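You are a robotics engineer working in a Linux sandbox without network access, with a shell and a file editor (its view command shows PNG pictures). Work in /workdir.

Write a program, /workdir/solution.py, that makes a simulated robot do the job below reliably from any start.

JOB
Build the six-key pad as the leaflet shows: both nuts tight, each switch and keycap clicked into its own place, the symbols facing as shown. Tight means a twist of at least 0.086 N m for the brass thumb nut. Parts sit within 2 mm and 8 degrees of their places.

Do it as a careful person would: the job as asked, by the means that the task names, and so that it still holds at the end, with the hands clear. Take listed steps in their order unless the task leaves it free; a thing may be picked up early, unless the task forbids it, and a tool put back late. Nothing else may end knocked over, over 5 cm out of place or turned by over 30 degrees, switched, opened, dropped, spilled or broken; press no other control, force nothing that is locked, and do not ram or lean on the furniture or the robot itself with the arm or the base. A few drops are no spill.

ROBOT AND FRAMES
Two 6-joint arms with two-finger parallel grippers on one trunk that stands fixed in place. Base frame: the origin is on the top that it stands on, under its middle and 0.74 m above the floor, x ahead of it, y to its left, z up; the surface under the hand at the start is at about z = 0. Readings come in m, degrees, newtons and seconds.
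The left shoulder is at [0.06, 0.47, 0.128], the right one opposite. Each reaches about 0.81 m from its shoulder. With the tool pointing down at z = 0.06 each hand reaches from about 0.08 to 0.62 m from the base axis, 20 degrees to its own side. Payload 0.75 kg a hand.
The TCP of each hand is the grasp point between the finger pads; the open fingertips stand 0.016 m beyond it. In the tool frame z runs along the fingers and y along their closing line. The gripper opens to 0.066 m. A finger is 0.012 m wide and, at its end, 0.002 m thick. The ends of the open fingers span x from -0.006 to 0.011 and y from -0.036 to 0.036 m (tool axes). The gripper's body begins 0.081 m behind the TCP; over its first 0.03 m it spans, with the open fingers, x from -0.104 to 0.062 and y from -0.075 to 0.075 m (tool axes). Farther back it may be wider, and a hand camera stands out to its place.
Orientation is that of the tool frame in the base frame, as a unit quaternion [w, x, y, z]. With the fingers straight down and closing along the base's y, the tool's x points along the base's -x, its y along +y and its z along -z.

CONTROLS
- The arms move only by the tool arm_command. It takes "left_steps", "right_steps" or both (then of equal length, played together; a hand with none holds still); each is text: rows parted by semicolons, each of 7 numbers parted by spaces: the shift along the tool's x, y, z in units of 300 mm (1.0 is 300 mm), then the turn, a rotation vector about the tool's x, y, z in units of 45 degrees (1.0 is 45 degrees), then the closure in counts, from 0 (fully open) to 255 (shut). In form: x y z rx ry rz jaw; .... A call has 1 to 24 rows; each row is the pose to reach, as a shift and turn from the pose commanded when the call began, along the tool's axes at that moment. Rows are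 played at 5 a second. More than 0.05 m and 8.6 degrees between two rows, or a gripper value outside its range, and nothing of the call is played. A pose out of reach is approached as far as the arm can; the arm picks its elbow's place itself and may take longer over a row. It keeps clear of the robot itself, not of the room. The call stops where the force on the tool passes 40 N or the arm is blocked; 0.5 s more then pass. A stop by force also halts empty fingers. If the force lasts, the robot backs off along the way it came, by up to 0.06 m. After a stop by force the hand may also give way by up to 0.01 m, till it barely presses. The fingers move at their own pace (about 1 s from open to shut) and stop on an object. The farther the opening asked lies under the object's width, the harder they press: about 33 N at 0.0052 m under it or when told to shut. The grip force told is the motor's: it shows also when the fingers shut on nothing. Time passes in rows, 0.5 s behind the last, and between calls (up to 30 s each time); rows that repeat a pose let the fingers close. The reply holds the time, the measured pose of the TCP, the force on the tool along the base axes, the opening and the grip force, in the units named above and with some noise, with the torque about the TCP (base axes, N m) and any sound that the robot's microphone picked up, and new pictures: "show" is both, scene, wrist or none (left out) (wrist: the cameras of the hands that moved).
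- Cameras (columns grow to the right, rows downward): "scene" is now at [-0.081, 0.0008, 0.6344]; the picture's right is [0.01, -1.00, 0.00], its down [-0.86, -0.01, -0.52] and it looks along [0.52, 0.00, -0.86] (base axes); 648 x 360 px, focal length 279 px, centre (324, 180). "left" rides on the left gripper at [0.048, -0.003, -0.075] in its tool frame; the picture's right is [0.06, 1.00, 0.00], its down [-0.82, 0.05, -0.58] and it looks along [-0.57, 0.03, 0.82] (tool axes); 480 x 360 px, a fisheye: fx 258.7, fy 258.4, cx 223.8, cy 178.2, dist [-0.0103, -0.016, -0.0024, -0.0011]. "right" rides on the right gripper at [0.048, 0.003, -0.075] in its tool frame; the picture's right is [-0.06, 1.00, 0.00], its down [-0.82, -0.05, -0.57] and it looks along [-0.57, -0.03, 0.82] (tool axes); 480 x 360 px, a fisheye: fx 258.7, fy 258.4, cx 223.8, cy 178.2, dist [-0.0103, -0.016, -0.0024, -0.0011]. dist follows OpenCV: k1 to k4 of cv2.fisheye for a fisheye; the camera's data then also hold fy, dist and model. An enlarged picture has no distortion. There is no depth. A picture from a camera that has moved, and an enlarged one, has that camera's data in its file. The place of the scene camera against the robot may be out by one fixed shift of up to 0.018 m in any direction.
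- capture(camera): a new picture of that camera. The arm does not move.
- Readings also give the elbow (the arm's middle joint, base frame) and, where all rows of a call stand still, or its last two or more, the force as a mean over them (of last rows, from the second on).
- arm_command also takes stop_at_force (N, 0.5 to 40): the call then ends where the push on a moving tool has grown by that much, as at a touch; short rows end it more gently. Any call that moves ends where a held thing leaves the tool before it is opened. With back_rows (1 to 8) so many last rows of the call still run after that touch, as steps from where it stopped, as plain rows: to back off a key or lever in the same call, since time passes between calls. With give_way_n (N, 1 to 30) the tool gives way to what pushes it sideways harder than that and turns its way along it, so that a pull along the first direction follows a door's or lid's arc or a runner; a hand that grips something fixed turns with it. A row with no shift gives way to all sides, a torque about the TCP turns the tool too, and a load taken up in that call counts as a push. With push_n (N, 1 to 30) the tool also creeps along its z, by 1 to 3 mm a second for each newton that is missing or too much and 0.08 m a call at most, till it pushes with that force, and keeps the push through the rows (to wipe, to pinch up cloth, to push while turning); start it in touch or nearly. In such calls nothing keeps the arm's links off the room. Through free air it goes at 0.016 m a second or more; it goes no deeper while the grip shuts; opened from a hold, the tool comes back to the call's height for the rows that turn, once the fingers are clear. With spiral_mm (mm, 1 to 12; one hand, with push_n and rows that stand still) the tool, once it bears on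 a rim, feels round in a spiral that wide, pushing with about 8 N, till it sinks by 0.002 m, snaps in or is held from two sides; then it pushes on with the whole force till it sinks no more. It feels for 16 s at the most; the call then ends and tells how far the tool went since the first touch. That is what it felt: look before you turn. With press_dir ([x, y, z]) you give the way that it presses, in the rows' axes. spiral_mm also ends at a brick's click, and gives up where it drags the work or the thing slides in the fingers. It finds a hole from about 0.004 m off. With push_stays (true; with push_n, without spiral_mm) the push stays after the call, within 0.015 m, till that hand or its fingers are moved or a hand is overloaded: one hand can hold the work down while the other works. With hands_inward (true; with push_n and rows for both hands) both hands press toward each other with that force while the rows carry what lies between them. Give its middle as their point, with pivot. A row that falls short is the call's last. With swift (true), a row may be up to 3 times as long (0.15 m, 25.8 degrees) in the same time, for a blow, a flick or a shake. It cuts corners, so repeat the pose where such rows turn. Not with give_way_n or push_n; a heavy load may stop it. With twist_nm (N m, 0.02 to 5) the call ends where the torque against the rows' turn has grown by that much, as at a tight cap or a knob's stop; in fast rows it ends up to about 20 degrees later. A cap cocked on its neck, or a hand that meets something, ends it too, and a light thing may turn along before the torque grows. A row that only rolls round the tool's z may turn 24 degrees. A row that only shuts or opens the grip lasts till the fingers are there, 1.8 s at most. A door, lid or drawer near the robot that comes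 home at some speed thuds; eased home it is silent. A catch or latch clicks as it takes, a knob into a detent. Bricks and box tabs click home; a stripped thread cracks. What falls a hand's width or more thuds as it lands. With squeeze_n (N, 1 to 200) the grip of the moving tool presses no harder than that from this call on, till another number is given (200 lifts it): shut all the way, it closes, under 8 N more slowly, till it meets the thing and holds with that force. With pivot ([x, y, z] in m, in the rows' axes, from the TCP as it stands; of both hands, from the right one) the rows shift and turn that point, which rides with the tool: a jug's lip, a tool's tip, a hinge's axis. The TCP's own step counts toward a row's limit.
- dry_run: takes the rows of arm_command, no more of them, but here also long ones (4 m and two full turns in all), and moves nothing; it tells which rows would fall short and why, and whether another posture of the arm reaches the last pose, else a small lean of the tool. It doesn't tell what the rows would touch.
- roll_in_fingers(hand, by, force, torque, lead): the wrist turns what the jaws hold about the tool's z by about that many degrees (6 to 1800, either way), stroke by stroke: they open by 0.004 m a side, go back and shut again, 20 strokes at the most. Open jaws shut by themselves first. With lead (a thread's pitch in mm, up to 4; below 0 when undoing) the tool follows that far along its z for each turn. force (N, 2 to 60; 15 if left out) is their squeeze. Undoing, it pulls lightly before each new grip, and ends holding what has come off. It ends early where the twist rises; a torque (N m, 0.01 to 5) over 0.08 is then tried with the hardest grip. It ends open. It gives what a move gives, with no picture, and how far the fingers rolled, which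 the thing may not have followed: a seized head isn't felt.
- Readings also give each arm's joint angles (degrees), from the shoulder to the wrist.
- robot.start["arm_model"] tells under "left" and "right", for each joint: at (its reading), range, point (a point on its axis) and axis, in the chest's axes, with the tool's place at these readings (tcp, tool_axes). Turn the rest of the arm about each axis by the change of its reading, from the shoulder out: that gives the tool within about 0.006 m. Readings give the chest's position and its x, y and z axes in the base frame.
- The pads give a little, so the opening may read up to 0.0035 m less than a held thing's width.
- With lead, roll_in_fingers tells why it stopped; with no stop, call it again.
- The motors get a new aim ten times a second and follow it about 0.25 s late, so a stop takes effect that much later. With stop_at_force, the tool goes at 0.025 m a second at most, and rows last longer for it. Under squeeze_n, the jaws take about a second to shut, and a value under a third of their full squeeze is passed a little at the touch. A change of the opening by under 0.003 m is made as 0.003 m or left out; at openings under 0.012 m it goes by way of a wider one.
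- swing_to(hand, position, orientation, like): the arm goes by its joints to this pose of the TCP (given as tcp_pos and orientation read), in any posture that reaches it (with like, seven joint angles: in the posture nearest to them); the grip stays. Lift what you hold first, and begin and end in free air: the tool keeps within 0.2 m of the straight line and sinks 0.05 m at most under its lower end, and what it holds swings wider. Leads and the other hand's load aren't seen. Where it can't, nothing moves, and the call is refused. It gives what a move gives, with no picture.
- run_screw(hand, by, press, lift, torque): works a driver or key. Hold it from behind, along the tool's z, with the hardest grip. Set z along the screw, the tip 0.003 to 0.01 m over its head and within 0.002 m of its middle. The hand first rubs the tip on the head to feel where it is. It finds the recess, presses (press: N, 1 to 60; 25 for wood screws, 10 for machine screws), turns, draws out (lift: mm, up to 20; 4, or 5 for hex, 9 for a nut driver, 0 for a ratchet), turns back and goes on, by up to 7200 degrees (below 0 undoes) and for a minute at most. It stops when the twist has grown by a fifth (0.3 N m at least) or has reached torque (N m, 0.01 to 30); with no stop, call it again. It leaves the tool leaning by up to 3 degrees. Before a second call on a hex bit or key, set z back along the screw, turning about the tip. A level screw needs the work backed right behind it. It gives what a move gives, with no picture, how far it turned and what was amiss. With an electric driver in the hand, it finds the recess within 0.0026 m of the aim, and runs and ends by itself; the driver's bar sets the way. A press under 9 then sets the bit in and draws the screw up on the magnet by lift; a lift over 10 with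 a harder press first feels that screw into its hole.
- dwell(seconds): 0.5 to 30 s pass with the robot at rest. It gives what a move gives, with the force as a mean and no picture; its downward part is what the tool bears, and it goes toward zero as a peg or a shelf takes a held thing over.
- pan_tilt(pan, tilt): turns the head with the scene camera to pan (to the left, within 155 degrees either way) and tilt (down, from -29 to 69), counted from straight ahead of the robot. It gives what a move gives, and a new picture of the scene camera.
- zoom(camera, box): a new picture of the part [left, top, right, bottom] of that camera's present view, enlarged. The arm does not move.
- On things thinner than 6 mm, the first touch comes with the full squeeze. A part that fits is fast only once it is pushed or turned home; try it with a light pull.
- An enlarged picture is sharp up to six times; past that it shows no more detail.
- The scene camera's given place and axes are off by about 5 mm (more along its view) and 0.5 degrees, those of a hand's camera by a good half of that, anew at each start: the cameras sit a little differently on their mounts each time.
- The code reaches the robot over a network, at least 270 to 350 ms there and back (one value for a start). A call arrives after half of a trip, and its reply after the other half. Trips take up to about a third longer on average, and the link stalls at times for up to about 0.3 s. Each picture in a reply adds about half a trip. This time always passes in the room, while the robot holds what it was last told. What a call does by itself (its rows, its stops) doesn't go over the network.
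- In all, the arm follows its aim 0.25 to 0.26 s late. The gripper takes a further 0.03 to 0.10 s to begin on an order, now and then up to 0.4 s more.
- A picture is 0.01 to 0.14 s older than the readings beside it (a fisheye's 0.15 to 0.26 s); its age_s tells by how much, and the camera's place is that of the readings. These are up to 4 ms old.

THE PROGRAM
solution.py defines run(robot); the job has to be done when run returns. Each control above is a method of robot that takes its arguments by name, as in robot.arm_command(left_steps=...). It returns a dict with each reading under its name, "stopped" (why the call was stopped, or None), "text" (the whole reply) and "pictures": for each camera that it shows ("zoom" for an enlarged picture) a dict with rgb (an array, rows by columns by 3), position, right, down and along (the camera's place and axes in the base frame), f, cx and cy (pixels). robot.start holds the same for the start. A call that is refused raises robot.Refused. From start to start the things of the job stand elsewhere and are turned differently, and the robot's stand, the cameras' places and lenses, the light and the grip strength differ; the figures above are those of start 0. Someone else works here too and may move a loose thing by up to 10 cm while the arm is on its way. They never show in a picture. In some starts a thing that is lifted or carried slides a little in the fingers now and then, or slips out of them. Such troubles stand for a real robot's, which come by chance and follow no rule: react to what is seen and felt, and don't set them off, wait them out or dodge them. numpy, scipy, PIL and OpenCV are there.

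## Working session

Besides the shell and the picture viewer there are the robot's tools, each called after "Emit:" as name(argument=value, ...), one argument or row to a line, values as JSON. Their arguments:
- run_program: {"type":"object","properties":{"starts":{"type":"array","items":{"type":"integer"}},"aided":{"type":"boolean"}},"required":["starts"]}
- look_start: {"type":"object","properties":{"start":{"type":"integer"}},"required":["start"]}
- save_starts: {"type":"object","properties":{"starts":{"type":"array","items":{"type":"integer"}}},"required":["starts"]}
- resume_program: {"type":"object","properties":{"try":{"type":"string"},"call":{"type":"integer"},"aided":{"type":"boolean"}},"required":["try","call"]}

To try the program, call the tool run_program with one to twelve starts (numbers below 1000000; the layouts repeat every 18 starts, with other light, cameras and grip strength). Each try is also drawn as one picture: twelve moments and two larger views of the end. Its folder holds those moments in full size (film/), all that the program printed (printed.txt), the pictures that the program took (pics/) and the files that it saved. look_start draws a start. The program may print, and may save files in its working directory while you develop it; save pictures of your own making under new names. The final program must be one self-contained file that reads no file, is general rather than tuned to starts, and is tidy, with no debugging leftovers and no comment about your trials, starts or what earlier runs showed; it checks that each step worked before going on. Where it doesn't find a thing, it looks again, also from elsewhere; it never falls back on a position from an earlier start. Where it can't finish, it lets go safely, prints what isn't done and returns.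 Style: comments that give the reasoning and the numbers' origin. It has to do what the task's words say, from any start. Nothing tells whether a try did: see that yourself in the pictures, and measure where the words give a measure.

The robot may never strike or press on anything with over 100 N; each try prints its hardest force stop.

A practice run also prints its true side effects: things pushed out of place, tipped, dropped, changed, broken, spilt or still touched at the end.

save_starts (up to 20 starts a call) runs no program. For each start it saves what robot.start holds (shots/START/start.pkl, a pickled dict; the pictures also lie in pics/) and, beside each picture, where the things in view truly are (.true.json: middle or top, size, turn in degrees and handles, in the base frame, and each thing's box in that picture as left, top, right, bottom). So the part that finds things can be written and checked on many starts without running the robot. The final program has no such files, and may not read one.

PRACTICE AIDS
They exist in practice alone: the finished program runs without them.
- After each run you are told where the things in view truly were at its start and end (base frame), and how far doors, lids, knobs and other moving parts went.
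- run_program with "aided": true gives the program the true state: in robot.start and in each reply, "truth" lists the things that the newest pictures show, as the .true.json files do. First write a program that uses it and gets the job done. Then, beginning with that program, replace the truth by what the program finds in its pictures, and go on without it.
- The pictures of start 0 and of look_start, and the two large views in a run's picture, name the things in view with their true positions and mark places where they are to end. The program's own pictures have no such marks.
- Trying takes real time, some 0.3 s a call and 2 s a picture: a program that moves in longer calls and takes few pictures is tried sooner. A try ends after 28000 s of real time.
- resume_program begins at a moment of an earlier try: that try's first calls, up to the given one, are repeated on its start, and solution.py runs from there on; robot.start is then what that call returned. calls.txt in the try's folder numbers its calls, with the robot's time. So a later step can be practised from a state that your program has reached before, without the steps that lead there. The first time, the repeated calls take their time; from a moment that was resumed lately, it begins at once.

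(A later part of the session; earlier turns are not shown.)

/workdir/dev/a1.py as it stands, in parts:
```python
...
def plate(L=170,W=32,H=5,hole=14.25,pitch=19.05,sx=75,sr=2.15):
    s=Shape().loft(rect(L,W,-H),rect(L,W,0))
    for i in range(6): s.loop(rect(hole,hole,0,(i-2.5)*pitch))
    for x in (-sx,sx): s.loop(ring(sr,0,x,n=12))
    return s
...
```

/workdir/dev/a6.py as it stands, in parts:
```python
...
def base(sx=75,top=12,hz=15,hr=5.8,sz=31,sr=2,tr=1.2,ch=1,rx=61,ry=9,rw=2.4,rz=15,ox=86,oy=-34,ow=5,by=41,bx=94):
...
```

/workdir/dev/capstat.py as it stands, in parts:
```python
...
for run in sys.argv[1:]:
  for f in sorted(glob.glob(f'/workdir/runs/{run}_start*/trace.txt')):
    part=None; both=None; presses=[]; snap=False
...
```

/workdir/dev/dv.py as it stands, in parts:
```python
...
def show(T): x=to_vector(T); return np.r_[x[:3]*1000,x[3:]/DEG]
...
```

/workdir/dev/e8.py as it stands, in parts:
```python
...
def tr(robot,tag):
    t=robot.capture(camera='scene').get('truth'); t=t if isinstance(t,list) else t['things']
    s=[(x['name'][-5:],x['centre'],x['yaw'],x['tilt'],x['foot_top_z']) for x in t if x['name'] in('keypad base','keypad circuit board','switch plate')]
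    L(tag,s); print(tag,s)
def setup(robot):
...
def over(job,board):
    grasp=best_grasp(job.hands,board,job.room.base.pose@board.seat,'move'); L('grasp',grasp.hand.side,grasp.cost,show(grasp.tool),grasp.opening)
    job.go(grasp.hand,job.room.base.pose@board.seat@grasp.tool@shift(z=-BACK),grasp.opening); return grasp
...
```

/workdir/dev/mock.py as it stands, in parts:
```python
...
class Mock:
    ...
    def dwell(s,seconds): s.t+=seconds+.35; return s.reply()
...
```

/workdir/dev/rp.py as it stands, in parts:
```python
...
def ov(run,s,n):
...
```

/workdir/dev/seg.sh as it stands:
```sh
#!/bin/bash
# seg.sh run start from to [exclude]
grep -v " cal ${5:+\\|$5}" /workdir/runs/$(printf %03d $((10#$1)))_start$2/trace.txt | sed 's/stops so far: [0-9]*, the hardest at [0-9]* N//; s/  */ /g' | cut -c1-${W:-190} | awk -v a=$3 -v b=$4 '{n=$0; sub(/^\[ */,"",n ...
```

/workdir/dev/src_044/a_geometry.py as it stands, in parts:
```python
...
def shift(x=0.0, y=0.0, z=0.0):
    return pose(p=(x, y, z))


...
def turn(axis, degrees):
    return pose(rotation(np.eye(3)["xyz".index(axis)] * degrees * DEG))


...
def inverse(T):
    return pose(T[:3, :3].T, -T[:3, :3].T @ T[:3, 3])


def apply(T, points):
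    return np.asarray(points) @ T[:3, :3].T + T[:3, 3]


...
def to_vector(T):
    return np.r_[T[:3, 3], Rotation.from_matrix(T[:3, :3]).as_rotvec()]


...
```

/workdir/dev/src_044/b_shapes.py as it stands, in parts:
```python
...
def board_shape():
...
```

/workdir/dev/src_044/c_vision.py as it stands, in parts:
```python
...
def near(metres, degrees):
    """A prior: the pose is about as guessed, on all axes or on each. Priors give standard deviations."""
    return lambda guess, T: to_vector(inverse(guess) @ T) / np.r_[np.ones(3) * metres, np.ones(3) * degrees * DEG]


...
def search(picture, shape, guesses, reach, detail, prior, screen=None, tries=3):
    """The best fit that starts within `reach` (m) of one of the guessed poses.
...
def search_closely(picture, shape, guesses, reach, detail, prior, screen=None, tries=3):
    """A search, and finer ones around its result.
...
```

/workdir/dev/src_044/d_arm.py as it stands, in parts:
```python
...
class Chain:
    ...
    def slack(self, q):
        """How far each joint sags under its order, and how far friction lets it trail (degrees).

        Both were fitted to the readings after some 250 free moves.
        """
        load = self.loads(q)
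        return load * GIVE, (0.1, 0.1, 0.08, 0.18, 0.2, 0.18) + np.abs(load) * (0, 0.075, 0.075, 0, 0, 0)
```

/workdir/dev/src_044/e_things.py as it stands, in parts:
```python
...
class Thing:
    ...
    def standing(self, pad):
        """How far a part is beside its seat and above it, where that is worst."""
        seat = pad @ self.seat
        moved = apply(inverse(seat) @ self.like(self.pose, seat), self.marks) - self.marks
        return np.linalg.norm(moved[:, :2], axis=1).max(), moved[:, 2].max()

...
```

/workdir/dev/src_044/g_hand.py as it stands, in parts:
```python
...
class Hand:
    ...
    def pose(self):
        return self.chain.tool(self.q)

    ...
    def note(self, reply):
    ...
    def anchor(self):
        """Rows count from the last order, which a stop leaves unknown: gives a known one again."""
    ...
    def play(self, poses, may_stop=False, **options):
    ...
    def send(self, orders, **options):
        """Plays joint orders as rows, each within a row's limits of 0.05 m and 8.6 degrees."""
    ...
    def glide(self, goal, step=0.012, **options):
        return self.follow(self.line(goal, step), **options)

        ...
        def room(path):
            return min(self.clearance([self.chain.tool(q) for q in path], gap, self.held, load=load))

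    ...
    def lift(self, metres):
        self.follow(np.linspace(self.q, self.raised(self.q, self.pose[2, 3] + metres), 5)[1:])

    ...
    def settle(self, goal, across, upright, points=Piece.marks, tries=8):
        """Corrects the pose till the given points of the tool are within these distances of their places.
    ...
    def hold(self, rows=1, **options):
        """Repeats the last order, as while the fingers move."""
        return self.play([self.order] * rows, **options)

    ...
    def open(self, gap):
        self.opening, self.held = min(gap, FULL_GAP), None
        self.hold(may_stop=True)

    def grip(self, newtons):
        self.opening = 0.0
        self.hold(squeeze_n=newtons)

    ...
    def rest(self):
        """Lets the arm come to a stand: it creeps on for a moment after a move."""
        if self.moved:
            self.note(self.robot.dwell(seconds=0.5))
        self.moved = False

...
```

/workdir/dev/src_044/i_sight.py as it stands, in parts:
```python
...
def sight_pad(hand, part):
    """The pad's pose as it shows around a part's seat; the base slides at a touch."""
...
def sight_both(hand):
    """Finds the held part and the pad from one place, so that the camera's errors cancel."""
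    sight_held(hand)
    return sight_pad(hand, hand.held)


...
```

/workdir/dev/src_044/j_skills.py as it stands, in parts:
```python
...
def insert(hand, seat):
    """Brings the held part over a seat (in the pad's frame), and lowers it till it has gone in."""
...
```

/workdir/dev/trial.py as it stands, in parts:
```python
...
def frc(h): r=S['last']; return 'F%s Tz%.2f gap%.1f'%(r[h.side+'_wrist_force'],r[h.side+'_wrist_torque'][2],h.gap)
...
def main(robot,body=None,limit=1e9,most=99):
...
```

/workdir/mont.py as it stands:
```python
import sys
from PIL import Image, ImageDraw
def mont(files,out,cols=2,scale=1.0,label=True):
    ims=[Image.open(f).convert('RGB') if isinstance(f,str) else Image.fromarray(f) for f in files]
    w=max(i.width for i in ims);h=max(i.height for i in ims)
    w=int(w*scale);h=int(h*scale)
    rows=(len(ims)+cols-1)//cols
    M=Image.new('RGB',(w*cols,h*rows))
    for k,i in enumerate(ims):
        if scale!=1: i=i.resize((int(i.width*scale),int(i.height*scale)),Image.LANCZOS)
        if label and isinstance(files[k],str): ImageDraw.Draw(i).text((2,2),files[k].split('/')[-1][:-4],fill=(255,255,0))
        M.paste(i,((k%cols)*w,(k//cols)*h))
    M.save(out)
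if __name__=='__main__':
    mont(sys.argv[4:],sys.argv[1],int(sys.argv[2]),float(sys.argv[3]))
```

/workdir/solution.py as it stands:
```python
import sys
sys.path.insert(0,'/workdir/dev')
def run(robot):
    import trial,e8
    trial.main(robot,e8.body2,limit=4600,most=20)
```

Emit:
resume_program(
  try="044_start202",
  call=200,
  aided=true,
)

```text
start 202: the program ran to its end; ended at 399 s after 60 calls; force stops 0; side effects: none; picture: runs/048_start202/film.png
truly, at the start (base frame, m): keypad base middle [0.145, -0.07, 0.016], turned -84.0 degrees; keypad circuit board middle [0.367, 0.205, 0.016], turned -90.0 degrees; switch plate middle [0.295, -0.283, 0.003], turned -91.0 degrees; brass thumb nut middle [0.273, -0.014, 0.006], turned -109.0 degrees; brass thumb nut middle [0.325, 0.061, 0.006], turned -45.0 degrees; red key switch middle [0.067, 0.182, 0.008], turned -17.0 degrees; yellow key switch middle [0.136, 0.131, 0.008], turned -140.0 degrees; blue key switch middle [0.13, 0.083, 0.008], turned 107.0 degrees; brown key switch middle [0.125, 0.293, 0.008], turned 137.0 degrees; green key switch middle [0.439, 0.126, 0.008], turned -42.0 degrees; purple key switch middle [0.205, 0.295, 0.008], turned 146.0 degrees; white keycap middle [0.319, -0.415, 0.006], turned 166.0 degrees; teal keycap middle [0.229, -0.202, 0.006], turned 166.0 degrees; grey keycap middle [0.039, -0.273, 0.006], turned 150.0 degrees; orange keycap middle [0.242, -0.329, 0.006], turned -53.0 degrees; black keycap middle [0.414, -0.141, 0.006], turned 118.0 degrees
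truly, at the end (base frame, m): keypad base middle [0.144, -0.07, 0.016], turned -83.0 degrees; keypad circuit board middle [0.154, -0.068, 0.022], turned -84.0 degrees; switch plate middle [0.244, -0.082, 0.003], turned -75.0 degrees; brass thumb nut middle [0.273, -0.014, 0.006], turned -109.0 degrees; brass thumb nut middle [0.325, 0.061, 0.006], turned -45.0 degrees; red key switch middle [0.067, 0.182, 0.008], turned -17.0 degrees; yellow key switch middle [0.136, 0.131, 0.008], turned -140.0 degrees; blue key switch middle [0.13, 0.083, 0.008], turned 107.0 degrees; brown key switch middle [0.125, 0.293, 0.008], turned 137.0 degrees; green key switch middle [0.439, 0.126, 0.008], turned -42.0 degrees; purple key switch middle [0.205, 0.295, 0.008], turned 146.0 degrees; white keycap middle [0.319, -0.415, 0.006], turned 166.0 degrees; teal keycap middle [0.229, -0.202, 0.006], turned 166.0 degrees; grey keycap middle [0.039, -0.273, 0.006], turned 150.0 degrees; orange keycap middle [0.242, -0.329, 0.006], turned -53.0 degrees; black keycap middle [0.414, -0.141, 0.006], turned 118.0 degrees
before [(' base', [0.145, -0.071, 0.016], -84.0, 0, [0.0, 0.031]), ('board', [0.156, -0.069, 0.022], -85.0, 1, [0.018, 0.026]), ('plate', [0.145, -0.071, 0.024], -84.0, 1, [0.02, 0.028])]
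plate up [(' base', [0.145, -0.071, 0.016], -84.0, 0, [0.0, 0.031]), ('board', [0.156, -0.07, 0.022], -85.0, 1, [0.018, 0.026]), ('plate', [0.145, -0.073, 0.046], -84.0, 4, [0.038, 0.054])]
plate off [(' base', [0.145, -0.071, 0.016], -84.0, 0, [0.0, 0.031]), ('board', [0.156, -0.07, 0.022], -85.0, 1, [0.018, 0.026]), ('plate', [0.244, -0.082, 0.003], -75.0, 0, [0.0, 0.005])]
held [(' base', [0.145, -0.071, 0.016], -84.0, 0, [0.0, 0.031]), ('board', [0.156, -0.07, 0.023], -85.0, 1, [0.018, 0.027]), ('plate', [0.244, -0.082, 0.003], -75.0, 0, [0.0, 0.005])]
up2 [(' base', [0.145, -0.071, 0.016], -84.0, 0, [0.0, 0.032]), ('board', [0.155, -0.07, 0.023], -84.0, 1, [0.019, 0.027]), ('plate', [0.244, -0.082, 0.003], -75.0, 0, [0.0, 0.005])]
up4 [(' base', [0.144, -0.071, 0.017], -84.0, 1, [0.0, 0.035]), ('board', [0.155, -0.069, 0.024], -84.0, 0, [0.022, 0.027]), ('plate', [0.244, -0.082, 0.003], -75.0, 0, [0.0, 0.005])]
up6 [(' base', [0.144, -0.07, 0.018], -83.0, 1, [0.0, 0.036]), ('board', [0.154, -0.069, 0.025], -84.0, 0, [0.022, 0.028]), ('plate', [0.244, -0.082, 0.003], -75.0, 0, [0.0, 0.005])]
after [(' base', [0.144, -0.07, 0.016], -83.0, 0, [0.0, 0.031]), ('board', [0.154, -0.068, 0.022], -84.0, 1, [0.018, 0.026]), ('plate', [0.244, -0.082, 0.003], -75.0, 0, [0.0, 0.005])]
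sim 398 s, real 81 s, cpu 3 s, calls 59
```

```bash
cd /workdir; d=runs/048_start202; python mont.py /tmp/m.png 3 1.0 $d/left_stud.png $d/right_stud.png $d/left_stud2.png $d/up2.png $d/up4.png $d/up6.png;  W=160 dev/seg.sh 48 202 30 200 | grep -v "again\|base'"
```

```text
[ 31 367.6] travel left [141.93 2.34 48. ] [82. 29. 80. -1. 68. -7.]
[ 33 369.0] pad ov4 0.97/133 [ 0.98 -0.82 -0.02 -0.01 -0.02 -0.03]
[ 40 377.2] settle [-0.12 0.05 0.48 -0.14 0.22 0.07]
[ 42 379.3] gap 31.2 F[1.3, 0.0, 5.0] Tz-0.01 gap31.2
[ 45 382.9] up F[0.7, -4.5, -6.2] Tz-0.05 gap31.2 -0.0009493541763691965
[ 49 387.4] up F[0.1, -0.4, -5.3] Tz0.03 gap31.2 0.0015015035078496247
[ 53 391.8] up F[-0.4, -0.2, -6.6] Tz0.01 gap31.2 0.002603480949604782
```

View /tmp/m.png

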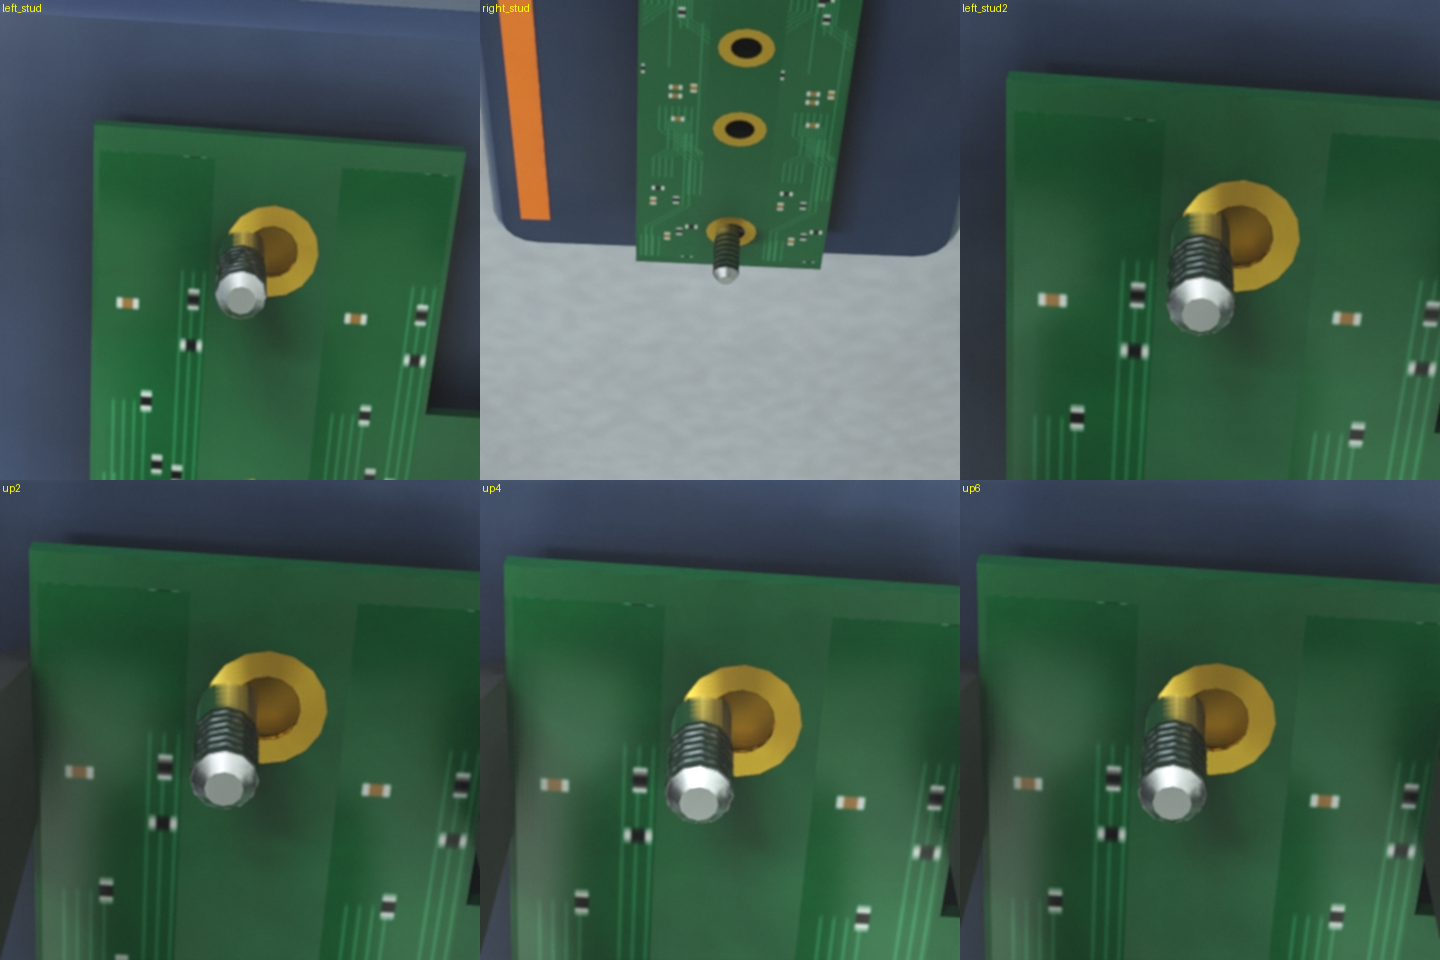

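```bash
cd /workdir; cat >> dev/e8.py <<'E'
def body3(robot):
    job=setup(robot); room=job.room; board,plate=room.parts[:2]
    end=copy.copy(board); end.places=[(-79,0,0,32)]; end.depths=(-1,0); end.mounted=False
    g=over(job,end); h=g.hand
    pad=j_skills.sight_pad(h,room.parts[2])
    goal=pad@board.seat@g.tool
    h.glide(goal@shift(z=-2*MM),5*MM); h.settle(goal,.7*MM,.5*MM)
    h.grip(200); print('gap',h.gap,frc(h))
    for i in range(4):
        r=h.note(robot.dwell(seconds=30)); print('gap',h.gap,r['left_gripper_force'])
    tr(robot,'squeezed')
    for i in range(3):
        h.send([h.q-h.told.slack(h.q)[0]]); 
        for a in (4,-4,0): h.hold(); h.play([h.order@turn('x',a)]*2,may_stop=True)
        h.rest(); print('rocked gap',h.gap)
    tr(robot,'rocked')
    h.open(g.opening); h.lift(.025); tr(robot,'after')
E
sed -i 's/e8.body2,/e8.body3,/' solution.py
cat > dev/z2.py <<'E'
from rp import *
import re
def pcb(run,s,n):
    p,shape,st,screen,fit=ov(run,s,n)
    under=fit.pose@shift(z=SEAT_Z*MM); b=board_shape()
    f=search_closely(p,b,[under],3*MM,.45*MM,near(np.array([2,2,.3])*MM,(.1,.2,2)),screen,4)
    return show(inverse(under)@f.pose)[[0,1,5]],f.share,f.count
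for run in (43,44):
  for d in sorted(glob.glob('/workdir/runs/%03d_start*'%run)):
    s=int(d.split('start')[1]); lines=open(d+'/trace.txt').read().split('\n')
    try: a=[i for i,l in enumerate(lines) if '===== switch plate' in l][-1]; b=[i for i,l in enumerate(lines) if 'seated switch plate' in l and i>a][0]
    except IndexError: continue
    print('==',run,s)
    seg=lines[a:b+1]
    for i,l in enumerate(seg):
        m=re.search(r' pad ov(\d+) \S+ (.*)',l)
        if m:
            v,sh,c=pcb(run,s,int(m.group(1))); print('   pcb',v,'%.2f/%d'%(sh,c),'| base',re.sub(' +',' ',m.group(2))[:18],'|',re.sub(' +',' ',seg[i+1][14:])[:62] if 'both' in seg[i+1] else '')
        elif 'settle' in l and any('both' in x for x in seg[:i]): print('     ',re.sub(' +',' ',l[14:]))
E
cd dev; OMP_NUM_THREADS=1 python z2.py > /tmp/z2.txt 2>&1; python - <<'E'
import re
t=open('/tmp/z2.txt').read().split('== ')[1:]
for b in t:
    L=b.strip().split('\n'); p=[l for l in L if 'pcb' in l]; s=[l.strip() for l in L if 'settle' in l]
    g=lambda l:[float(x) for x in re.search(r'\[(.*?)\]',l).group(1).split()]
    import numpy as np; np.set_printoptions(precision=2,suppress=True)
    a,c,d=(np.array(g(x)) for x in p[-3:])
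    print(L[0],'pcb',a,'jump',c-a,'then',d-c,'| base',p[-2].split('base')[1].split('|')[0],'| landed',p[-2].split('both')[1][:42])
E
```

```text
43 118 pcb [-0.36 -0.42 -0.  ] jump [-0.68  0.19 -0.11] then [ 0.88 -0.49  0.07] | base  [-0.04 0.08 0.59 -  | landed  [ 0.73 -0.47 3.11 -0.16 -0.14 0.01] aside
43 121 pcb [-0.08  0.05 -0.  ] jump [-0.09  0.01 -0.02] then [-0.02  0.04  0.02] | base  [ 0.23 0.07 0.09 -  | landed  [ 0.59 0.45 3.37 0.04 -0.27 0.06] aside 0
43 126 pcb [ 0.02  0.38 -0.13] jump [-0.04  0.04  0.04] then [ 0.09 -0.06  0.04] | base  [ 0.32 0.11 0.44 -  | landed  [-0.2 0.51 4.7 -0.09 -0.07 -0.01] aside 0
43 129 pcb [-0.4   0.36  0.02] jump [ 0.01 -0.03 -0.05] then [-0.26 -0.01  0.05] | base  [ 0.01 0.33 0.18 -  | landed  [-0.1 -0.46 5.51 -0.14 -0.02 -0.13] aside
43 130 pcb [ 0.16 -0.08 -0.  ] jump [ 0.38  0.05 -0.05] then [-0.62 -0.1   0.05] | base  [-0.5 0.22 0.93 -0  | landed  [ 0.4 -0.06 5.72 -0.02 0.1 -0.14] aside 0
43 135 pcb [0.27 0.2  0.08] jump [ 0.29  0.07 -0.05] then [ 0.03 -0.03  0.11] | base  [-0.12 0.02 0.51 -  | landed  [ 0.82 -0.55 3.97 -0.31 -0.15 -0.03] asid
43 136 pcb [-1.18  0.21  0.26] jump [ 0.73 -0.29 -0.37] then [ 0.22 -0.08  0.04] | base  [ 0.37 -0.15 0.06   | landed  [ 0.66 -0.4 3.32 -0.27 -0.21 0.03] aside 
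43 137 pcb [-0.41 -0.55 -0.02] jump [ 0.03  0.   -0.02] then [0.76 0.75 0.08] | base  [-0.05 0.07 0.44 0  | landed  [-0.01 -0.52 4.31 0.03 -0.25 -0.07] aside
43 139 pcb [0.49 0.09 0.09] jump [-0.61 -0.02 -0.07] then [-0.14 -0.05  0.  ] | base  [ 0.96 0.15 0.3 -0  | landed  [-0.1 -0.02 4.23 0.03 -0.27 0.06] aside 0
43 140 pcb [-0.12 -0.36 -0.19] jump [ 0.23  0.02 -0.04] then [-0.23  0.27  0.45] | base  [-0.28 0.26 0.32 0  | landed  [-0.01 -0.7 3.67 -0.19 0.09 -0.02] aside 
43 141 pcb [ 0.22  0.46 -0.01] jump [ 0.22  0.   -0.02] then [-0.18 -0.15  0.03] | base  [-0.27 0.12 0.18 -  | landed  [ 0.49 -0.22 4.46 0.05 -0.13 -0.03] aside
43 152 pcb [-0.72  0.1   0.17] jump [ 0.08  0.07 -0.03] then [-0.04 -0.14  0.36] | base  [ 0.05 0.07 0.12 0  | landed  [-0.59 -0.49 3.36 -0.07 0.05 0.12] aside 
44 200 pcb [ 0.98  0.35 -0.23] jump [-0.14  0.08  0.13] then [0.31 0.16 0.05] | base  [ 0.24 0.02 0.3 0.  | landed  [-0.31 0.36 4.26 0.1 -0.69 0.02] aside 0.
44 201 pcb [-0.17  0.32  0.02] jump [-0.12 -0.04  0.01] then [0.03 0.01 0.  ] | base  [ 0.22 -0.14 0.12   | landed  [ 0.42 -0.59 4.85 -0.15 -0.22 -0.03] asid
44 202 pcb [-0.8  -0.17 -0.2 ] jump [-0.03  1.72 -0.4 ] then [-0.16 -0.1   0.09] | base  [ 0.17 0.05 0.21 -  | landed  [-0.07 0.52 5.26 -0.14 -0.09 0.07] aside 
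44 203 pcb [-1.13 -0.84 -0.71] jump [0.17 0.48 0.23] then [0.28 0.53 0.89] | base  [-0.32 0.26 0.22 0  | landed  [-0.73 -0.35 4.75 -0.06 0.08 -0.08] aside
44 204 pcb [ 0.11  0.19 -0.24] jump [0.33 0.08 0.04] then [-0.19 -0.01  0.01] | base  [-0.53 -0.67 0.32   | landed  [ 0.17 0.6 6.4 0.08 -0.03 0.04] aside 0.6
44 205 pcb [ 0.66  0.33 -0.01] jump [-0.41  0.05  0.01] then [ 0.01 -0.01  0.01] | base  [ 0.24 0.21 0.54 0  | landed  [-0.8 -0.35 5.09 -0.05 0.13 0.17] aside 1
44 206 pcb [-1.02  0.25  0.04] jump [-0.1  -0.06  0.01] then [ 0.26 -0.02  0.04] | base  [ 0.13 -0.06 0.61   | landed  [-1.02 -0.89 2.63 0.38 0.41 -0. ] aside 1
44 207 pcb [-0.34 -0.41 -0.07] jump [-0.06  0.   -0.03] then [-0.03  0.01  0.06] | base  [ 0.22 -0.21 0.52   | landed  [ 0.78 -0.21 4.14 -0.24 -0.1 -0. ] aside 
44 208 pcb [-0.32 -0.11  0.02] jump [-1.46  0.23  0.03] then [ 1.86 -0.6   0.04] | base  [ 0.42 0.22 0.13 -  | landed  [ 0.72 -0.33 4.66 0.11 -0.02 -0.13] aside
44 209 pcb [ 0.18 -0.09 -0.03] jump [-0.17 -0.02  0.  ] then [-0.16  0.02 -0.01] | base  [ 0.54 -0.01 0.59   | landed  [ 0.17 -0.35 5.17 -0.07 -0.32 0.09] aside
44 210 pcb [-0.4  -0.24 -0.05] jump [0.2  0.01 0.02] then [0.   0.15 0.16] | base  [-0.15 -0.18 0.48   | landed  [ 0.14 0.09 5.17 0.2 -0.04 -0.1 ] aside 0
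44 211 pcb [-0.13  0.37  0.05] jump [-0.14  0.01 -0.03] then [-0.36  0.21 -0.06] | base  [ 0.17 -0.08 0.32   | landed  [0.56 0.45 3.99 0.17 0.28 0.03] aside 0.7
```

Emit:
resume_program(
  try="044_start202",
  call=200,
  aided=true,
)

```text
start 202: the program ran to its end; ended at 504 s after 47 calls; force stops 0; side effects: none; picture: runs/049_start202/film.png
truly, at the start (base frame, m): keypad base middle [0.145, -0.07, 0.016], turned -84.0 degrees; keypad circuit board middle [0.367, 0.205, 0.016], turned -90.0 degrees; switch plate middle [0.295, -0.283, 0.003], turned -91.0 degrees; brass thumb nut middle [0.273, -0.014, 0.006], turned -109.0 degrees; brass thumb nut middle [0.325, 0.061, 0.006], turned -45.0 degrees; red key switch middle [0.067, 0.182, 0.008], turned -17.0 degrees; yellow key switch middle [0.136, 0.131, 0.008], turned -140.0 degrees; blue key switch middle [0.13, 0.083, 0.008], turned 107.0 degrees; brown key switch middle [0.125, 0.293, 0.008], turned 137.0 degrees; green key switch middle [0.439, 0.126, 0.008], turned -42.0 degrees; purple key switch middle [0.205, 0.295, 0.008], turned 146.0 degrees; white keycap middle [0.319, -0.415, 0.006], turned 166.0 degrees; teal keycap middle [0.229, -0.202, 0.006], turned 166.0 degrees; grey keycap middle [0.039, -0.273, 0.006], turned 150.0 degrees; orange keycap middle [0.242, -0.329, 0.006], turned -53.0 degrees; black keycap middle [0.414, -0.141, 0.006], turned 118.0 degrees
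truly, at the end (base frame, m): keypad base middle [0.145, -0.07, 0.016], turned -84.0 degrees; keypad circuit board middle [0.155, -0.069, 0.022], turned -84.0 degrees; switch plate middle [0.145, -0.071, 0.024], turned -84.0 degrees; brass thumb nut middle [0.273, -0.014, 0.006], turned -109.0 degrees; brass thumb nut middle [0.325, 0.061, 0.006], turned -45.0 degrees; red key switch middle [0.067, 0.182, 0.008], turned -17.0 degrees; yellow key switch middle [0.136, 0.131, 0.008], turned -140.0 degrees; blue key switch middle [0.13, 0.083, 0.008], turned 107.0 degrees; brown key switch middle [0.125, 0.293, 0.008], turned 137.0 degrees; green key switch middle [0.439, 0.126, 0.008], turned -42.0 degrees; purple key switch middle [0.205, 0.295, 0.008], turned 146.0 degrees; white keycap middle [0.319, -0.415, 0.006], turned 166.0 degrees; teal keycap middle [0.229, -0.202, 0.006], turned 166.0 degrees; grey keycap middle [0.039, -0.273, 0.006], turned 150.0 degrees; orange keycap middle [0.242, -0.329, 0.006], turned -53.0 degrees; black keycap middle [0.414, -0.141, 0.006], turned 118.0 degrees
gap 33.0 F[-0.3, 2.5, 4.1] Tz0.01 gap33.0
gap 32.800000000000004 33.2
gap 32.800000000000004 33.1
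gap 32.800000000000004 32.7
gap 32.800000000000004 32.8
squeezed [(' base', [0.145, -0.071, 0.016], -84.0, 0, [0.0, 0.031]), ('board', [0.156, -0.07, 0.023], -84.0, 1, [0.018, 0.027]), ('plate', [0.145, -0.071, 0.024], -84.0, 1, [0.02, 0.029])]
rocked gap 33.0
rocked gap 33.0
rocked gap 33.0
rocked [(' base', [0.145, -0.07, 0.016], -84.0, 0, [0.0, 0.032]), ('board', [0.155, -0.069, 0.023], -84.0, 1, [0.019, 0.027]), ('plate', [0.145, -0.071, 0.025], -84.0, 1, [0.021, 0.029])]
after [(' base', [0.145, -0.07, 0.016], -84.0, 0, [0.0, 0.031]), ('board', [0.155, -0.069, 0.022], -84.0, 1, [0.018, 0.026]), ('plate', [0.145, -0.071, 0.024], -84.0, 1, [0.02, 0.028])]
sim 503 s, real 268 s, cpu 1 s, calls 46
```

```bash
cd /workdir; sed -n 178,188p runs/044_start202/calls.txt; cat > solution.py <<'E'
def run(robot):
    t=robot.start.get('truth'); t=t if t is None or isinstance(t,list) else t['things']
    for i in range(2):
        t=robot.capture(camera='scene').get('truth')
        t=t if isinstance(t,list) else t['things']
        print([(x['centre'],x['yaw'],x['foot_top_z']) for x in t if x['name'] in('keypad base','keypad circuit board','switch plate')])
        print(robot.dwell(seconds=2)['right_wrist_force'])
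E
grep -n "plate" runs/036_start105/trace.txt | head -5;  W=150 dev/seg.sh 36 105 140 215 | grep -v again
```

```text
178 291.7 s arm_command
179 293.1 s dwell
180 293.4 s zoom
181 294.3 s zoom
182 295.9 s arm_command
183 297.2 s dwell
184 298.3 s arm_command
185 299.7 s dwell
186 301.8 s arm_command
187 303.1 s dwell
188 303.5 s zoom
75:[ 148  253.2] ===== switch plate cpu 43
98:[ 214  344.3]   seated switch plate ov24 1.00/362 [ 0.33 -0.58  0.17  0.16 -0.87  0.02] aside 0.69 h 1.33
99:[ 214  344.3] PRINT The switch plate: it is not home.
103:[ 227  353.5] ===== switch plate cpu 51
126:[ 278  426.9]   seated switch plate ov36 0.96/395 [ 0.39 -0.07  0.6   0.17 -0.91 -0.09] aside 0.44 h 1.81
[ 142 247.8] settle [ 0.38 -0.04 -0.21 0. 0.14 0.06]
[ 147 253.2] pad ov12 1.00/266 [-0.66 0.17 -0.23 -0.02 0. 0.14]
[ 148 253.2] seated circuit board ov13 0.95/313 [-0.16 -0.16 -0.42 -0.07 -0.22 -0.14] aside 0.38 h -0.13
[ 148 253.2] ===== switch plate cpu 43
[ 148 253.2] grasp right seat 0.1 open 44 [0. 0. 1.2]
[ 149 260.8] travel left [300. 451.01 190. ] [ 5. -22. 116. -0. 86. 3.]
[ 150 265.3] travel right [ 348.12 -215.84 45.04] [ 43. 12. 107. -3. 60. -46.]
[ 152 266.7] loose ov14 1.00/357 [-0.94 0.52 0.24 0.36 0.01 0.05] at [ 347.98 -216.73 14.07] tilt 0 
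[ 152 266.7] grasp right seat 0.1 open 44 [0. 0. 1.2]
[ 155 271.1] loose ov15 0.99/403 [-0.1 -0.32 0.21 0.21 0.02 -0.06] at [ 348.3 -216.83 14.28] tilt 0 
[ 163 282.1] settle [-0.73 0.7 0.36 0.1 -0. 0.1 ]
[ 164 283.3] closed F[1.8, 0.9, -0.7] Tz0.03 gap31.6
[ 167 286.3] held ov16 0.96/395 [-1.16 -0.15 0.08 -0.51 0.16 0.08] gap 31.6
[ 168 291.1] travel right [265.2 13.54 44.13] [ 68. 39. 63. -1. 77. -22.]
[ 170 292.4] held ov17 0.99/394 [-0.01 0.03 0.01 0.21 0.02 0.02] gap 31.6
[ 171 292.4] pad ov18 1.00/210 [ 0.64 -0.12 0.2 -0.02 0. 0. ]
[ 171 292.4] both [-2.5 -3.88 21.47 -0.49 0.19 0.14] aside 4.78 h 21.80 F[-0.3, 0.9, 1.4] Tz-0.04 gap31.6
[ 174 296.9] held ov19 0.99/394 [-0.01 0. 0.01 0.1 -0.01 -0. ] gap 31.6
[ 175 296.9] pad ov20 1.00/206 [ 0.27 0.2 0.2 -0.01 0. -0.07]
[ 175 296.9] both [-0.11 -2.38 14.17 -0.46 0.01 0.04] aside 2.44 h 14.24 F[-0.5, 0.4, 0.4] Tz0.02 gap31.6
[ 194 321.5] settle [-0.11 0.16 -0.15 0.16 0.03 -0.09]
[ 197 325.1] held ov21 0.99/389 [ 0.04 -0.01 -1.15 0.02 0.32 0.04] gap 31.6
[ 198 325.1] pad ov22 1.00/206 [-0.13 -0.24 0.14 -0.02 0.01 0.05]
[ 198 325.1] both [ 0.42 -0.55 4.54 -0. -0.16 -0.02] aside 0.71 h 4.75 F[0.6, -0.2, 2.4] Tz0.03 gap31.6
[ 208 339.0] settle [ 0.67 0.4 0.59 -0.11 0. -0.04]
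[ 213 344.3] pad ov23 0.99/251 [ 0.27 0.11 -0.15 -0.02 0.02 -0.01]
[ 214 344.3] seated switch plate ov24 1.00/362 [ 0.33 -0.58 0.17 0.16 -0.87 0.02] aside 0.69 h 1.33
[ 214 344.3] PRINT The switch plate: it is not home.
[ 214 344.3] free hands
```

Emit:
resume_program(
  try="044_start202",
  call=185,
  aided=true,
)

```text
start 202: the program ran to its end; ended at 307 s after 4 calls; force stops 0; side effects: wj pad plate is still touched; picture: runs/050_start202/film.png
truly, at the start (base frame, m): keypad base middle [0.145, -0.07, 0.016], turned -84.0 degrees; keypad circuit board middle [0.367, 0.205, 0.016], turned -90.0 degrees; switch plate middle [0.295, -0.283, 0.003], turned -91.0 degrees; brass thumb nut middle [0.273, -0.014, 0.006], turned -109.0 degrees; brass thumb nut middle [0.325, 0.061, 0.006], turned -45.0 degrees; red key switch middle [0.067, 0.182, 0.008], turned -17.0 degrees; yellow key switch middle [0.136, 0.131, 0.008], turned -140.0 degrees; blue key switch middle [0.13, 0.083, 0.008], turned 107.0 degrees; brown key switch middle [0.125, 0.293, 0.008], turned 137.0 degrees; green key switch middle [0.439, 0.126, 0.008], turned -42.0 degrees; purple key switch middle [0.205, 0.295, 0.008], turned 146.0 degrees; white keycap middle [0.319, -0.415, 0.006], turned 166.0 degrees; teal keycap middle [0.229, -0.202, 0.006], turned 166.0 degrees; grey keycap middle [0.039, -0.273, 0.006], turned 150.0 degrees; orange keycap middle [0.242, -0.329, 0.006], turned -53.0 degrees; black keycap middle [0.414, -0.141, 0.006], turned 118.0 degrees
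truly, at the end (base frame, m): keypad base middle [0.145, -0.07, 0.016], turned -84.0 degrees; keypad circuit board middle [0.154, -0.069, 0.021], turned -84.0 degrees; switch plate middle [0.145, -0.072, 0.035], turned -84.0 degrees; brass thumb nut middle [0.273, -0.014, 0.006], turned -109.0 degrees; brass thumb nut middle [0.325, 0.061, 0.006], turned -45.0 degrees; red key switch middle [0.067, 0.182, 0.008], turned -17.0 degrees; yellow key switch middle [0.136, 0.131, 0.008], turned -140.0 degrees; blue key switch middle [0.13, 0.083, 0.008], turned 107.0 degrees; brown key switch middle [0.125, 0.293, 0.008], turned 137.0 degrees; green key switch middle [0.439, 0.126, 0.008], turned -42.0 degrees; purple key switch middle [0.205, 0.295, 0.008], turned 146.0 degrees; teal keycap middle [0.229, -0.202, 0.006], turned 166.0 degrees; grey keycap middle [0.039, -0.273, 0.006], turned 150.0 degrees; orange keycap middle [0.242, -0.329, 0.006], turned -53.0 degrees; black keycap middle [0.414, -0.141, 0.006], turned 118.0 degrees; pink keycap middle [0.343, -0.161, 0.006], turned 128.0 degrees
[([0.145, -0.07, 0.016], -84.0, [0.0, 0.031]), ([0.154, -0.069, 0.021], -84.0, [0.019, 0.024]), ([0.145, -0.071, 0.035], -84.0, [0.032, 0.037])]
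[0.8, 3.5, -1.0]
[([0.145, -0.07, 0.016], -84.0, [0.0, 0.031]), ([0.154, -0.069, 0.021], -84.0, [0.019, 0.024]), ([0.145, -0.071, 0.035], -84.0, [0.032, 0.037])]
[1.5, 3.5, -0.7]
```

```bash
cd /workdir
cat > dev/e9.py <<'E'
"""stress: repeated descents of the plate over the studs; logs the PCB's jumps"""
from trial import *
import e8
def pcb(hand,pad):
    pic=S['lastpic']; room=hand.room; board=room.parts[0]; under=pad@board.seat
    screen=hand.screen(under[:3,3],.1,room.base,board)
    f=search_closely(pic,board.shape,[under@turn('z',a) for a in (-.6,0,.6)],3*MM,.45*MM,near(np.array([2,2,.3])*MM,(.1,.2,2)),screen,4)
    v=show(inverse(under)@f.pose); return np.array([v[0],v[1]-75*v[5]*DEG,v[1]+75*v[5]*DEG])
def stress(hand,n,seed,styles=(1.0,),wide=1.2):
    rng=np.random.default_rng(seed); part=hand.held; out=open('stress.txt','w')
    pad=j_skills.sight_both(hand); before=pcb(hand,pad)
    for i in range(n):
        d=rng.uniform(-wide,wide,2); step=styles[i%len(styles)]
        over=lambda h: shift(z=h)@pad@part.seat@shift(*d*MM)@inverse(hand.grasp)
        hand.anchor(); hand.glide(over(part.entry+2.5*MM),4*MM)
        hand.settle(over(part.entry+1.2*MM),.5*MM,.6*MM,apply(hand.grasp,part.marks),tries=3); hand.rest()
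        start=show(inverse(pad@part.seat)@hand.pose@hand.grasp); g0=hand.grasp; pad0=pad
        hand.glide(over(part.landing),step*MM,may_stop=True); hand.rest(); f=hand.push
        aim=show(inverse(pad@part.seat)@hand.pose@hand.grasp)
        pad=j_skills.sight_both(hand); now=pcb(hand,pad)
        print(i,'step',step,'start',start[[0,1,5]],'end',aim[[0,1,2,5]],'landed',show(inverse(pad@part.seat)@part.pose)[[0,1,2,5]],'slip',show(inverse(g0)@hand.grasp)[[2,4]],'base',show(inverse(pad0)@pad)[[0,1,5]],'F',f,'pcb',now,'jump',now-before,file=out,flush=True)
        before=now
        if abs(now[1:]).max()>2.1: print('trapped at',i); break
        hand.glide(shift(z=part.entry+1.5*MM-part.standing(pad)[1])@hand.pose,2*MM,may_stop=True)
        if abs(to_vector(inverse(g0)@hand.grasp)[4])>1.5*DEG: pad=j_skills.sight_both(hand)
def resumed(robot):
    job=e8.setup(robot); room=job.room; board,plate=room.parts[:2]; plate.mounted=False
    h=job.hands[1]; h.held=plate; h.opening=0; h.grasp=inverse(h.pose)@shift(z=plate.entry+1.7*MM)@room.base.pose@plate.seat
    job.hands[0].adrift=True
    stress(h,60,1)
E
cat > solution.py <<'E'
import sys
sys.path.insert(0,'/workdir/dev')
def run(robot):
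    import trial,e9
    trial.main(robot,e9.resumed,limit=4600,most=20)
E
```

```text
(no output)
```

Emit:
resume_program(
  try="044_start202",
  call=185,
  aided=true,
)

```text
start 202: the program ran to its end; ended at 317 s after 14 calls; force stops 0; side effects: wj pad plate is still touched; picture: runs/051_start202/film.png
truly, at the start (base frame, m): keypad base middle [0.145, -0.07, 0.016], turned -84.0 degrees; keypad circuit board middle [0.367, 0.205, 0.016], turned -90.0 degrees; switch plate middle [0.295, -0.283, 0.003], turned -91.0 degrees; brass thumb nut middle [0.273, -0.014, 0.006], turned -109.0 degrees; brass thumb nut middle [0.325, 0.061, 0.006], turned -45.0 degrees; red key switch middle [0.067, 0.182, 0.008], turned -17.0 degrees; yellow key switch middle [0.136, 0.131, 0.008], turned -140.0 degrees; blue key switch middle [0.13, 0.083, 0.008], turned 107.0 degrees; brown key switch middle [0.125, 0.293, 0.008], turned 137.0 degrees; green key switch middle [0.439, 0.126, 0.008], turned -42.0 degrees; purple key switch middle [0.205, 0.295, 0.008], turned 146.0 degrees; white keycap middle [0.319, -0.415, 0.006], turned 166.0 degrees; teal keycap middle [0.229, -0.202, 0.006], turned 166.0 degrees; grey keycap middle [0.039, -0.273, 0.006], turned 150.0 degrees; orange keycap middle [0.242, -0.329, 0.006], turned -53.0 degrees; black keycap middle [0.414, -0.141, 0.006], turned 118.0 degrees
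truly, at the end (base frame, m): keypad base middle [0.145, -0.07, 0.016], turned -84.0 degrees; keypad circuit board middle [0.156, -0.069, 0.022], turned -85.0 degrees; switch plate middle [0.146, -0.071, 0.028], turned -84.0 degrees; brass thumb nut middle [0.273, -0.014, 0.006], turned -109.0 degrees; brass thumb nut middle [0.325, 0.061, 0.006], turned -45.0 degrees; red key switch middle [0.067, 0.182, 0.008], turned -17.0 degrees; yellow key switch middle [0.136, 0.131, 0.008], turned -140.0 degrees; blue key switch middle [0.13, 0.083, 0.008], turned 107.0 degrees; brown key switch middle [0.125, 0.293, 0.008], turned 137.0 degrees; green key switch middle [0.439, 0.126, 0.008], turned -42.0 degrees; purple key switch middle [0.205, 0.295, 0.008], turned 146.0 degrees; grey keycap middle [0.039, -0.273, 0.006], turned 150.0 degrees; orange keycap middle [0.242, -0.329, 0.006], turned -53.0 degrees; black keycap middle [0.414, -0.141, 0.006], turned 118.0 degrees; leaflet middle [0.573, -0.082, 0.133], turned -93.0 degrees
trapped at 0
sim 314 s, real 22 s, cpu 2 s, calls 13
```

```bash
cd /workdir; cat runs/051_start202/stress.txt; cat runs/051_start202/trace.txt | cut -c1-200; cat runs/051_start202/calls.txt | tail -16
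```

```text
0 step 1.0 start [-0.3   0.75  0.01] end [-0.52  0.53  5.9   0.06] landed [-0.31  0.37  5.57  0.06] slip [-0.05 -0.34] base [-0.16  0.19 -0.04] F 1.9 pcb [-0.6   2.31  0.79] jump [0.26 2.24 1.37]
[   3  302.8]   held ov1 0.99/406 [ 0.57 -0.44 -0.97  0.25  0.11 -0.13] gap 31.6 
[   4  302.8]   pad ov2 1.00/208 [ 0.33 -0.21 -0.19 -0.    0.02  0.05]
[   4  302.8] both [ 0.4  -0.34 11.3   0.25  0.06 -0.18] aside 0.71 h 11.41 F[1.1, 4.8, -1.1] Tz0.03 gap31.6
[   9  310.8] settle [-0.32  0.33 -0.2  -0.06 -0.02 -0.01]
[  12  314.5]   held ov3 0.99/408 [ 0.04  0.03 -0.05 -0.14 -0.34 -0.03] gap 31.6 
[  13  314.5]   pad ov4 1.00/215 [-0.16  0.2   0.09 -0.    0.01 -0.04]
[  13  314.5] both [-0.31  0.37  5.57 -0.26 -0.21  0.06] aside 0.54 h 5.88 F[0.8, 1.2, 1.9] Tz-0.03 gap31.6
184 298.3 s arm_command
185 299.7 s dwell
186 301.4 s dwell
187 302.8 s dwell
188 303.2 s zoom
189 304.1 s zoom
190 305.9 s swing_to
191 306.9 s arm_command
192 308.3 s dwell
193 309.5 s arm_command
194 310.8 s dwell
195 313.1 s arm_command
196 314.5 s dwell
197 314.8 s zoom
198 315.7 s zoom
199 316.8 s capture
```

```bash
cd /workdir; cat >> dev/e9.py <<'E'
def start(robot):
    job=e8.setup(robot); room=job.room; board,plate=room.parts[:2]; plate.mounted=False
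    h=job.hands[1]; h.held=plate; h.opening=0; h.grasp=inverse(h.pose)@shift(z=plate.entry+1.7*MM)@room.base.pose@plate.seat
    job.hands[0].adrift=True
    return job,h,plate
def slow(robot):
    job,hand,part=start(robot); pad=j_skills.sight_both(hand); print(pcb(hand,pad))
    over=lambda h: shift(z=h)@pad@part.seat@inverse(hand.grasp)
    hand.anchor(); hand.glide(over(part.entry+2.5*MM),4*MM)
    hand.settle(over(part.entry+1.2*MM),.4*MM,.6*MM,apply(hand.grasp,part.marks),tries=6)
    for z in np.arange(part.entry+.5*MM,3*MM,-.6*MM):
        hand.glide(over(z),MM); pad=j_skills.sight_both(hand)
        print('%.1f'%(z*1e3),show(inverse(pad@part.seat)@part.pose),'pad',show(pad)[[0,1,5]],'pcb',pcb(hand,pad),hand.push)
E
sed -i 's/e9.resumed/e9.slow/' solution.py
```

```text
(no output)
```

Emit:
resume_program(
  try="044_start202",
  call=185,
  aided=true,
)

```text
start 202: the program ran to its end; ended at 380 s after 70 calls; force stops 0; side effects: wj pad plate is still touched; picture: runs/052_start202/film.png
truly, at the start (base frame, m): keypad base middle [0.145, -0.07, 0.016], turned -84.0 degrees; keypad circuit board middle [0.367, 0.205, 0.016], turned -90.0 degrees; switch plate middle [0.295, -0.283, 0.003], turned -91.0 degrees; brass thumb nut middle [0.273, -0.014, 0.006], turned -109.0 degrees; brass thumb nut middle [0.325, 0.061, 0.006], turned -45.0 degrees; red key switch middle [0.067, 0.182, 0.008], turned -17.0 degrees; yellow key switch middle [0.136, 0.131, 0.008], turned -140.0 degrees; blue key switch middle [0.13, 0.083, 0.008], turned 107.0 degrees; brown key switch middle [0.125, 0.293, 0.008], turned 137.0 degrees; green key switch middle [0.439, 0.126, 0.008], turned -42.0 degrees; purple key switch middle [0.205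, 0.295, 0.008], turned 146.0 degrees; white keycap middle [0.319, -0.415, 0.006], turned 166.0 degrees; teal keycap middle [0.229, -0.202, 0.006], turned 166.0 degrees; grey keycap middle [0.039, -0.273, 0.006], turned 150.0 degrees; orange keycap middle [0.242, -0.329, 0.006], turned -53.0 degrees; black keycap middle [0.414, -0.141, 0.006], turned 118.0 degrees
truly, at the end (base frame, m): keypad base middle [0.145, -0.07, 0.016], turned -84.0 degrees; keypad circuit board middle [0.154, -0.069, 0.021], turned -84.0 degrees; switch plate middle [0.145, -0.071, 0.026], turned -84.0 degrees; brass thumb nut middle [0.273, -0.014, 0.006], turned -109.0 degrees; brass thumb nut middle [0.325, 0.061, 0.006], turned -45.0 degrees; red key switch middle [0.067, 0.182, 0.008], turned -17.0 degrees; yellow key switch middle [0.136, 0.131, 0.008], turned -140.0 degrees; blue key switch middle [0.13, 0.083, 0.008], turned 107.0 degrees; brown key switch middle [0.125, 0.293, 0.008], turned 137.0 degrees; green key switch middle [0.439, 0.126, 0.008], turned -42.0 degrees; purple key switch middle [0.205, 0.295, 0.008], turned 146.0 degrees; grey keycap middle [0.039, -0.273, 0.006], turned 150.0 degrees; orange keycap middle [0.242, -0.329, 0.006], turned -53.0 degrees; black keycap middle [0.414, -0.141, 0.006], turned 118.0 degrees; leaflet middle [0.573, -0.082, 0.133], turned -93.0 degrees
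[-0.85 -0.08 -0.51]
10.9 [ 0.08 -0.08 11.17  0.01  0.11 -0.07] pad [149.89 -69.4  -83.53] pcb [-0.65 -0.08 -0.47] 1.5
10.3 [-0.02 -0.03 10.66  0.2   0.02 -0.09] pad [149.77 -69.57 -83.51] pcb [-0.75  0.14 -0.6 ] -0.8
9.7 [-0.29 -0.   10.19  0.02  0.07 -0.08] pad [150.04 -69.41 -83.53] pcb [-0.7  -0.23 -0.47] 1.7
9.1 [-0.64  0.23  9.28  0.33  0.18  0.01] pad [149.88 -69.28 -83.61] pcb [-0.73 -0.28  0.59] 2.3
8.5 [-0.08 -0.73  8.   -0.21 -0.13  0.02] pad [149.96 -69.83 -83.62] pcb [-0.9  -0.34  0.57] -0.5
7.9 [ 0.15 -0.36  7.92 -0.36 -0.04  0.06] pad [149.88 -69.49 -83.72] pcb [-0.76 -0.12  0.54] -0.2
7.3 [ 0.03  0.34  6.73 -0.1   0.13 -0.01] pad [149.79 -69.7  -83.65] pcb [-0.82  0.    0.48] -0.4
6.7 [-0.14  0.13  6.55  0.08  0.05  0.01] pad [149.78 -70.05 -83.61] pcb [-0.97 -0.35  0.61] -0.5
6.1 [-0.42 -0.07  6.09  0.15  0.28 -0.06] pad [150.   -69.61 -83.61] pcb [-0.81 -0.28  0.55] 0.7
5.5 [ 0.09 -0.29  5.46  0.14 -0.12 -0.  ] pad [149.96 -69.74 -83.67] pcb [-0.8  -0.17  0.49] -1.4
4.9 [-0.45 -0.47  5.09  0.11 -0.01  0.  ] pad [149.81 -69.73 -83.61] pcb [-0.88 -0.05  0.44] 1.1
4.3 [ 0.11 -0.58  4.22 -0.22  0.04  0.02] pad [149.85 -69.15 -83.62] pcb [-0.61 -0.08  0.44] 0.8
3.7 [ 0.03 -0.06  3.78 -0.15  0.01 -0.05] pad [149.86 -69.64 -83.55] pcb [-0.85 -0.18  0.49] 0.2
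3.1 [ 0.07 -0.09  3.12  0.19  0.04 -0.02] pad [149.94 -69.45 -83.58] pcb [-0.82 -0.22  0.51] 0.0
sim 377 s, real 122 s, cpu 16 s, calls 69
```

```bash
cd /workdir; cat >> dev/e9.py <<'E'
def entries(hand,offsets,step=1.,deep=5.):
    part=hand.held; pad=j_skills.sight_both(hand); before=pcb(hand,pad); print(before); out=open('stress.txt','a')
    for i,d in enumerate(offsets):
        over=lambda h: shift(z=h)@pad@part.seat@shift(*np.multiply(d,MM))@inverse(hand.grasp)
        hand.anchor(); hand.glide(over(part.entry+2.5*MM),4*MM); pad=j_skills.sight_both(hand); mid=pcb(hand,pad)
        hand.settle(over(part.entry+1.2*MM),.25*MM,.6*MM,apply(hand.grasp,part.marks),tries=10); hand.rest()
        start=show(inverse(pad@part.seat)@hand.pose@hand.grasp); g0=hand.grasp; pad0=pad
        hand.glide(over(part.entry-deep*MM),step*MM,may_stop=True); hand.rest(); f=hand.push
        pad=j_skills.sight_both(hand); now=pcb(hand,pad)
        print(i,d,'step',step,'start',start[[0,1,5]],'landed',show(inverse(pad@part.seat)@part.pose)[[0,1,2,5]],'slip',show(inverse(g0)@hand.grasp)[[2,4]],'base',show(inverse(pad0)@pad)[[0,1]],'pcb',now,'up',(mid-before)[1:],'jump',(now-mid)[1:],file=out,flush=True)
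        before=now
        if abs(now[1:]).max()>2.1: print('trapped at',i); return False
        hand.glide(shift(z=part.entry+1.5*MM-part.standing(pad)[1])@hand.pose,2*MM,may_stop=True)
    return True
def ladder(robot):
    job,hand,part=start(robot)
    entries(hand,[(0,0)]*3+[(r*x,r*y) for r in (.3,.6,.9,1.2) for x,y in ((0,-1),(1,0),(-1,0),(0,1))])
E
sed -i 's/e9.slow/e9.ladder/' solution.py
```

```text
(no output)
```

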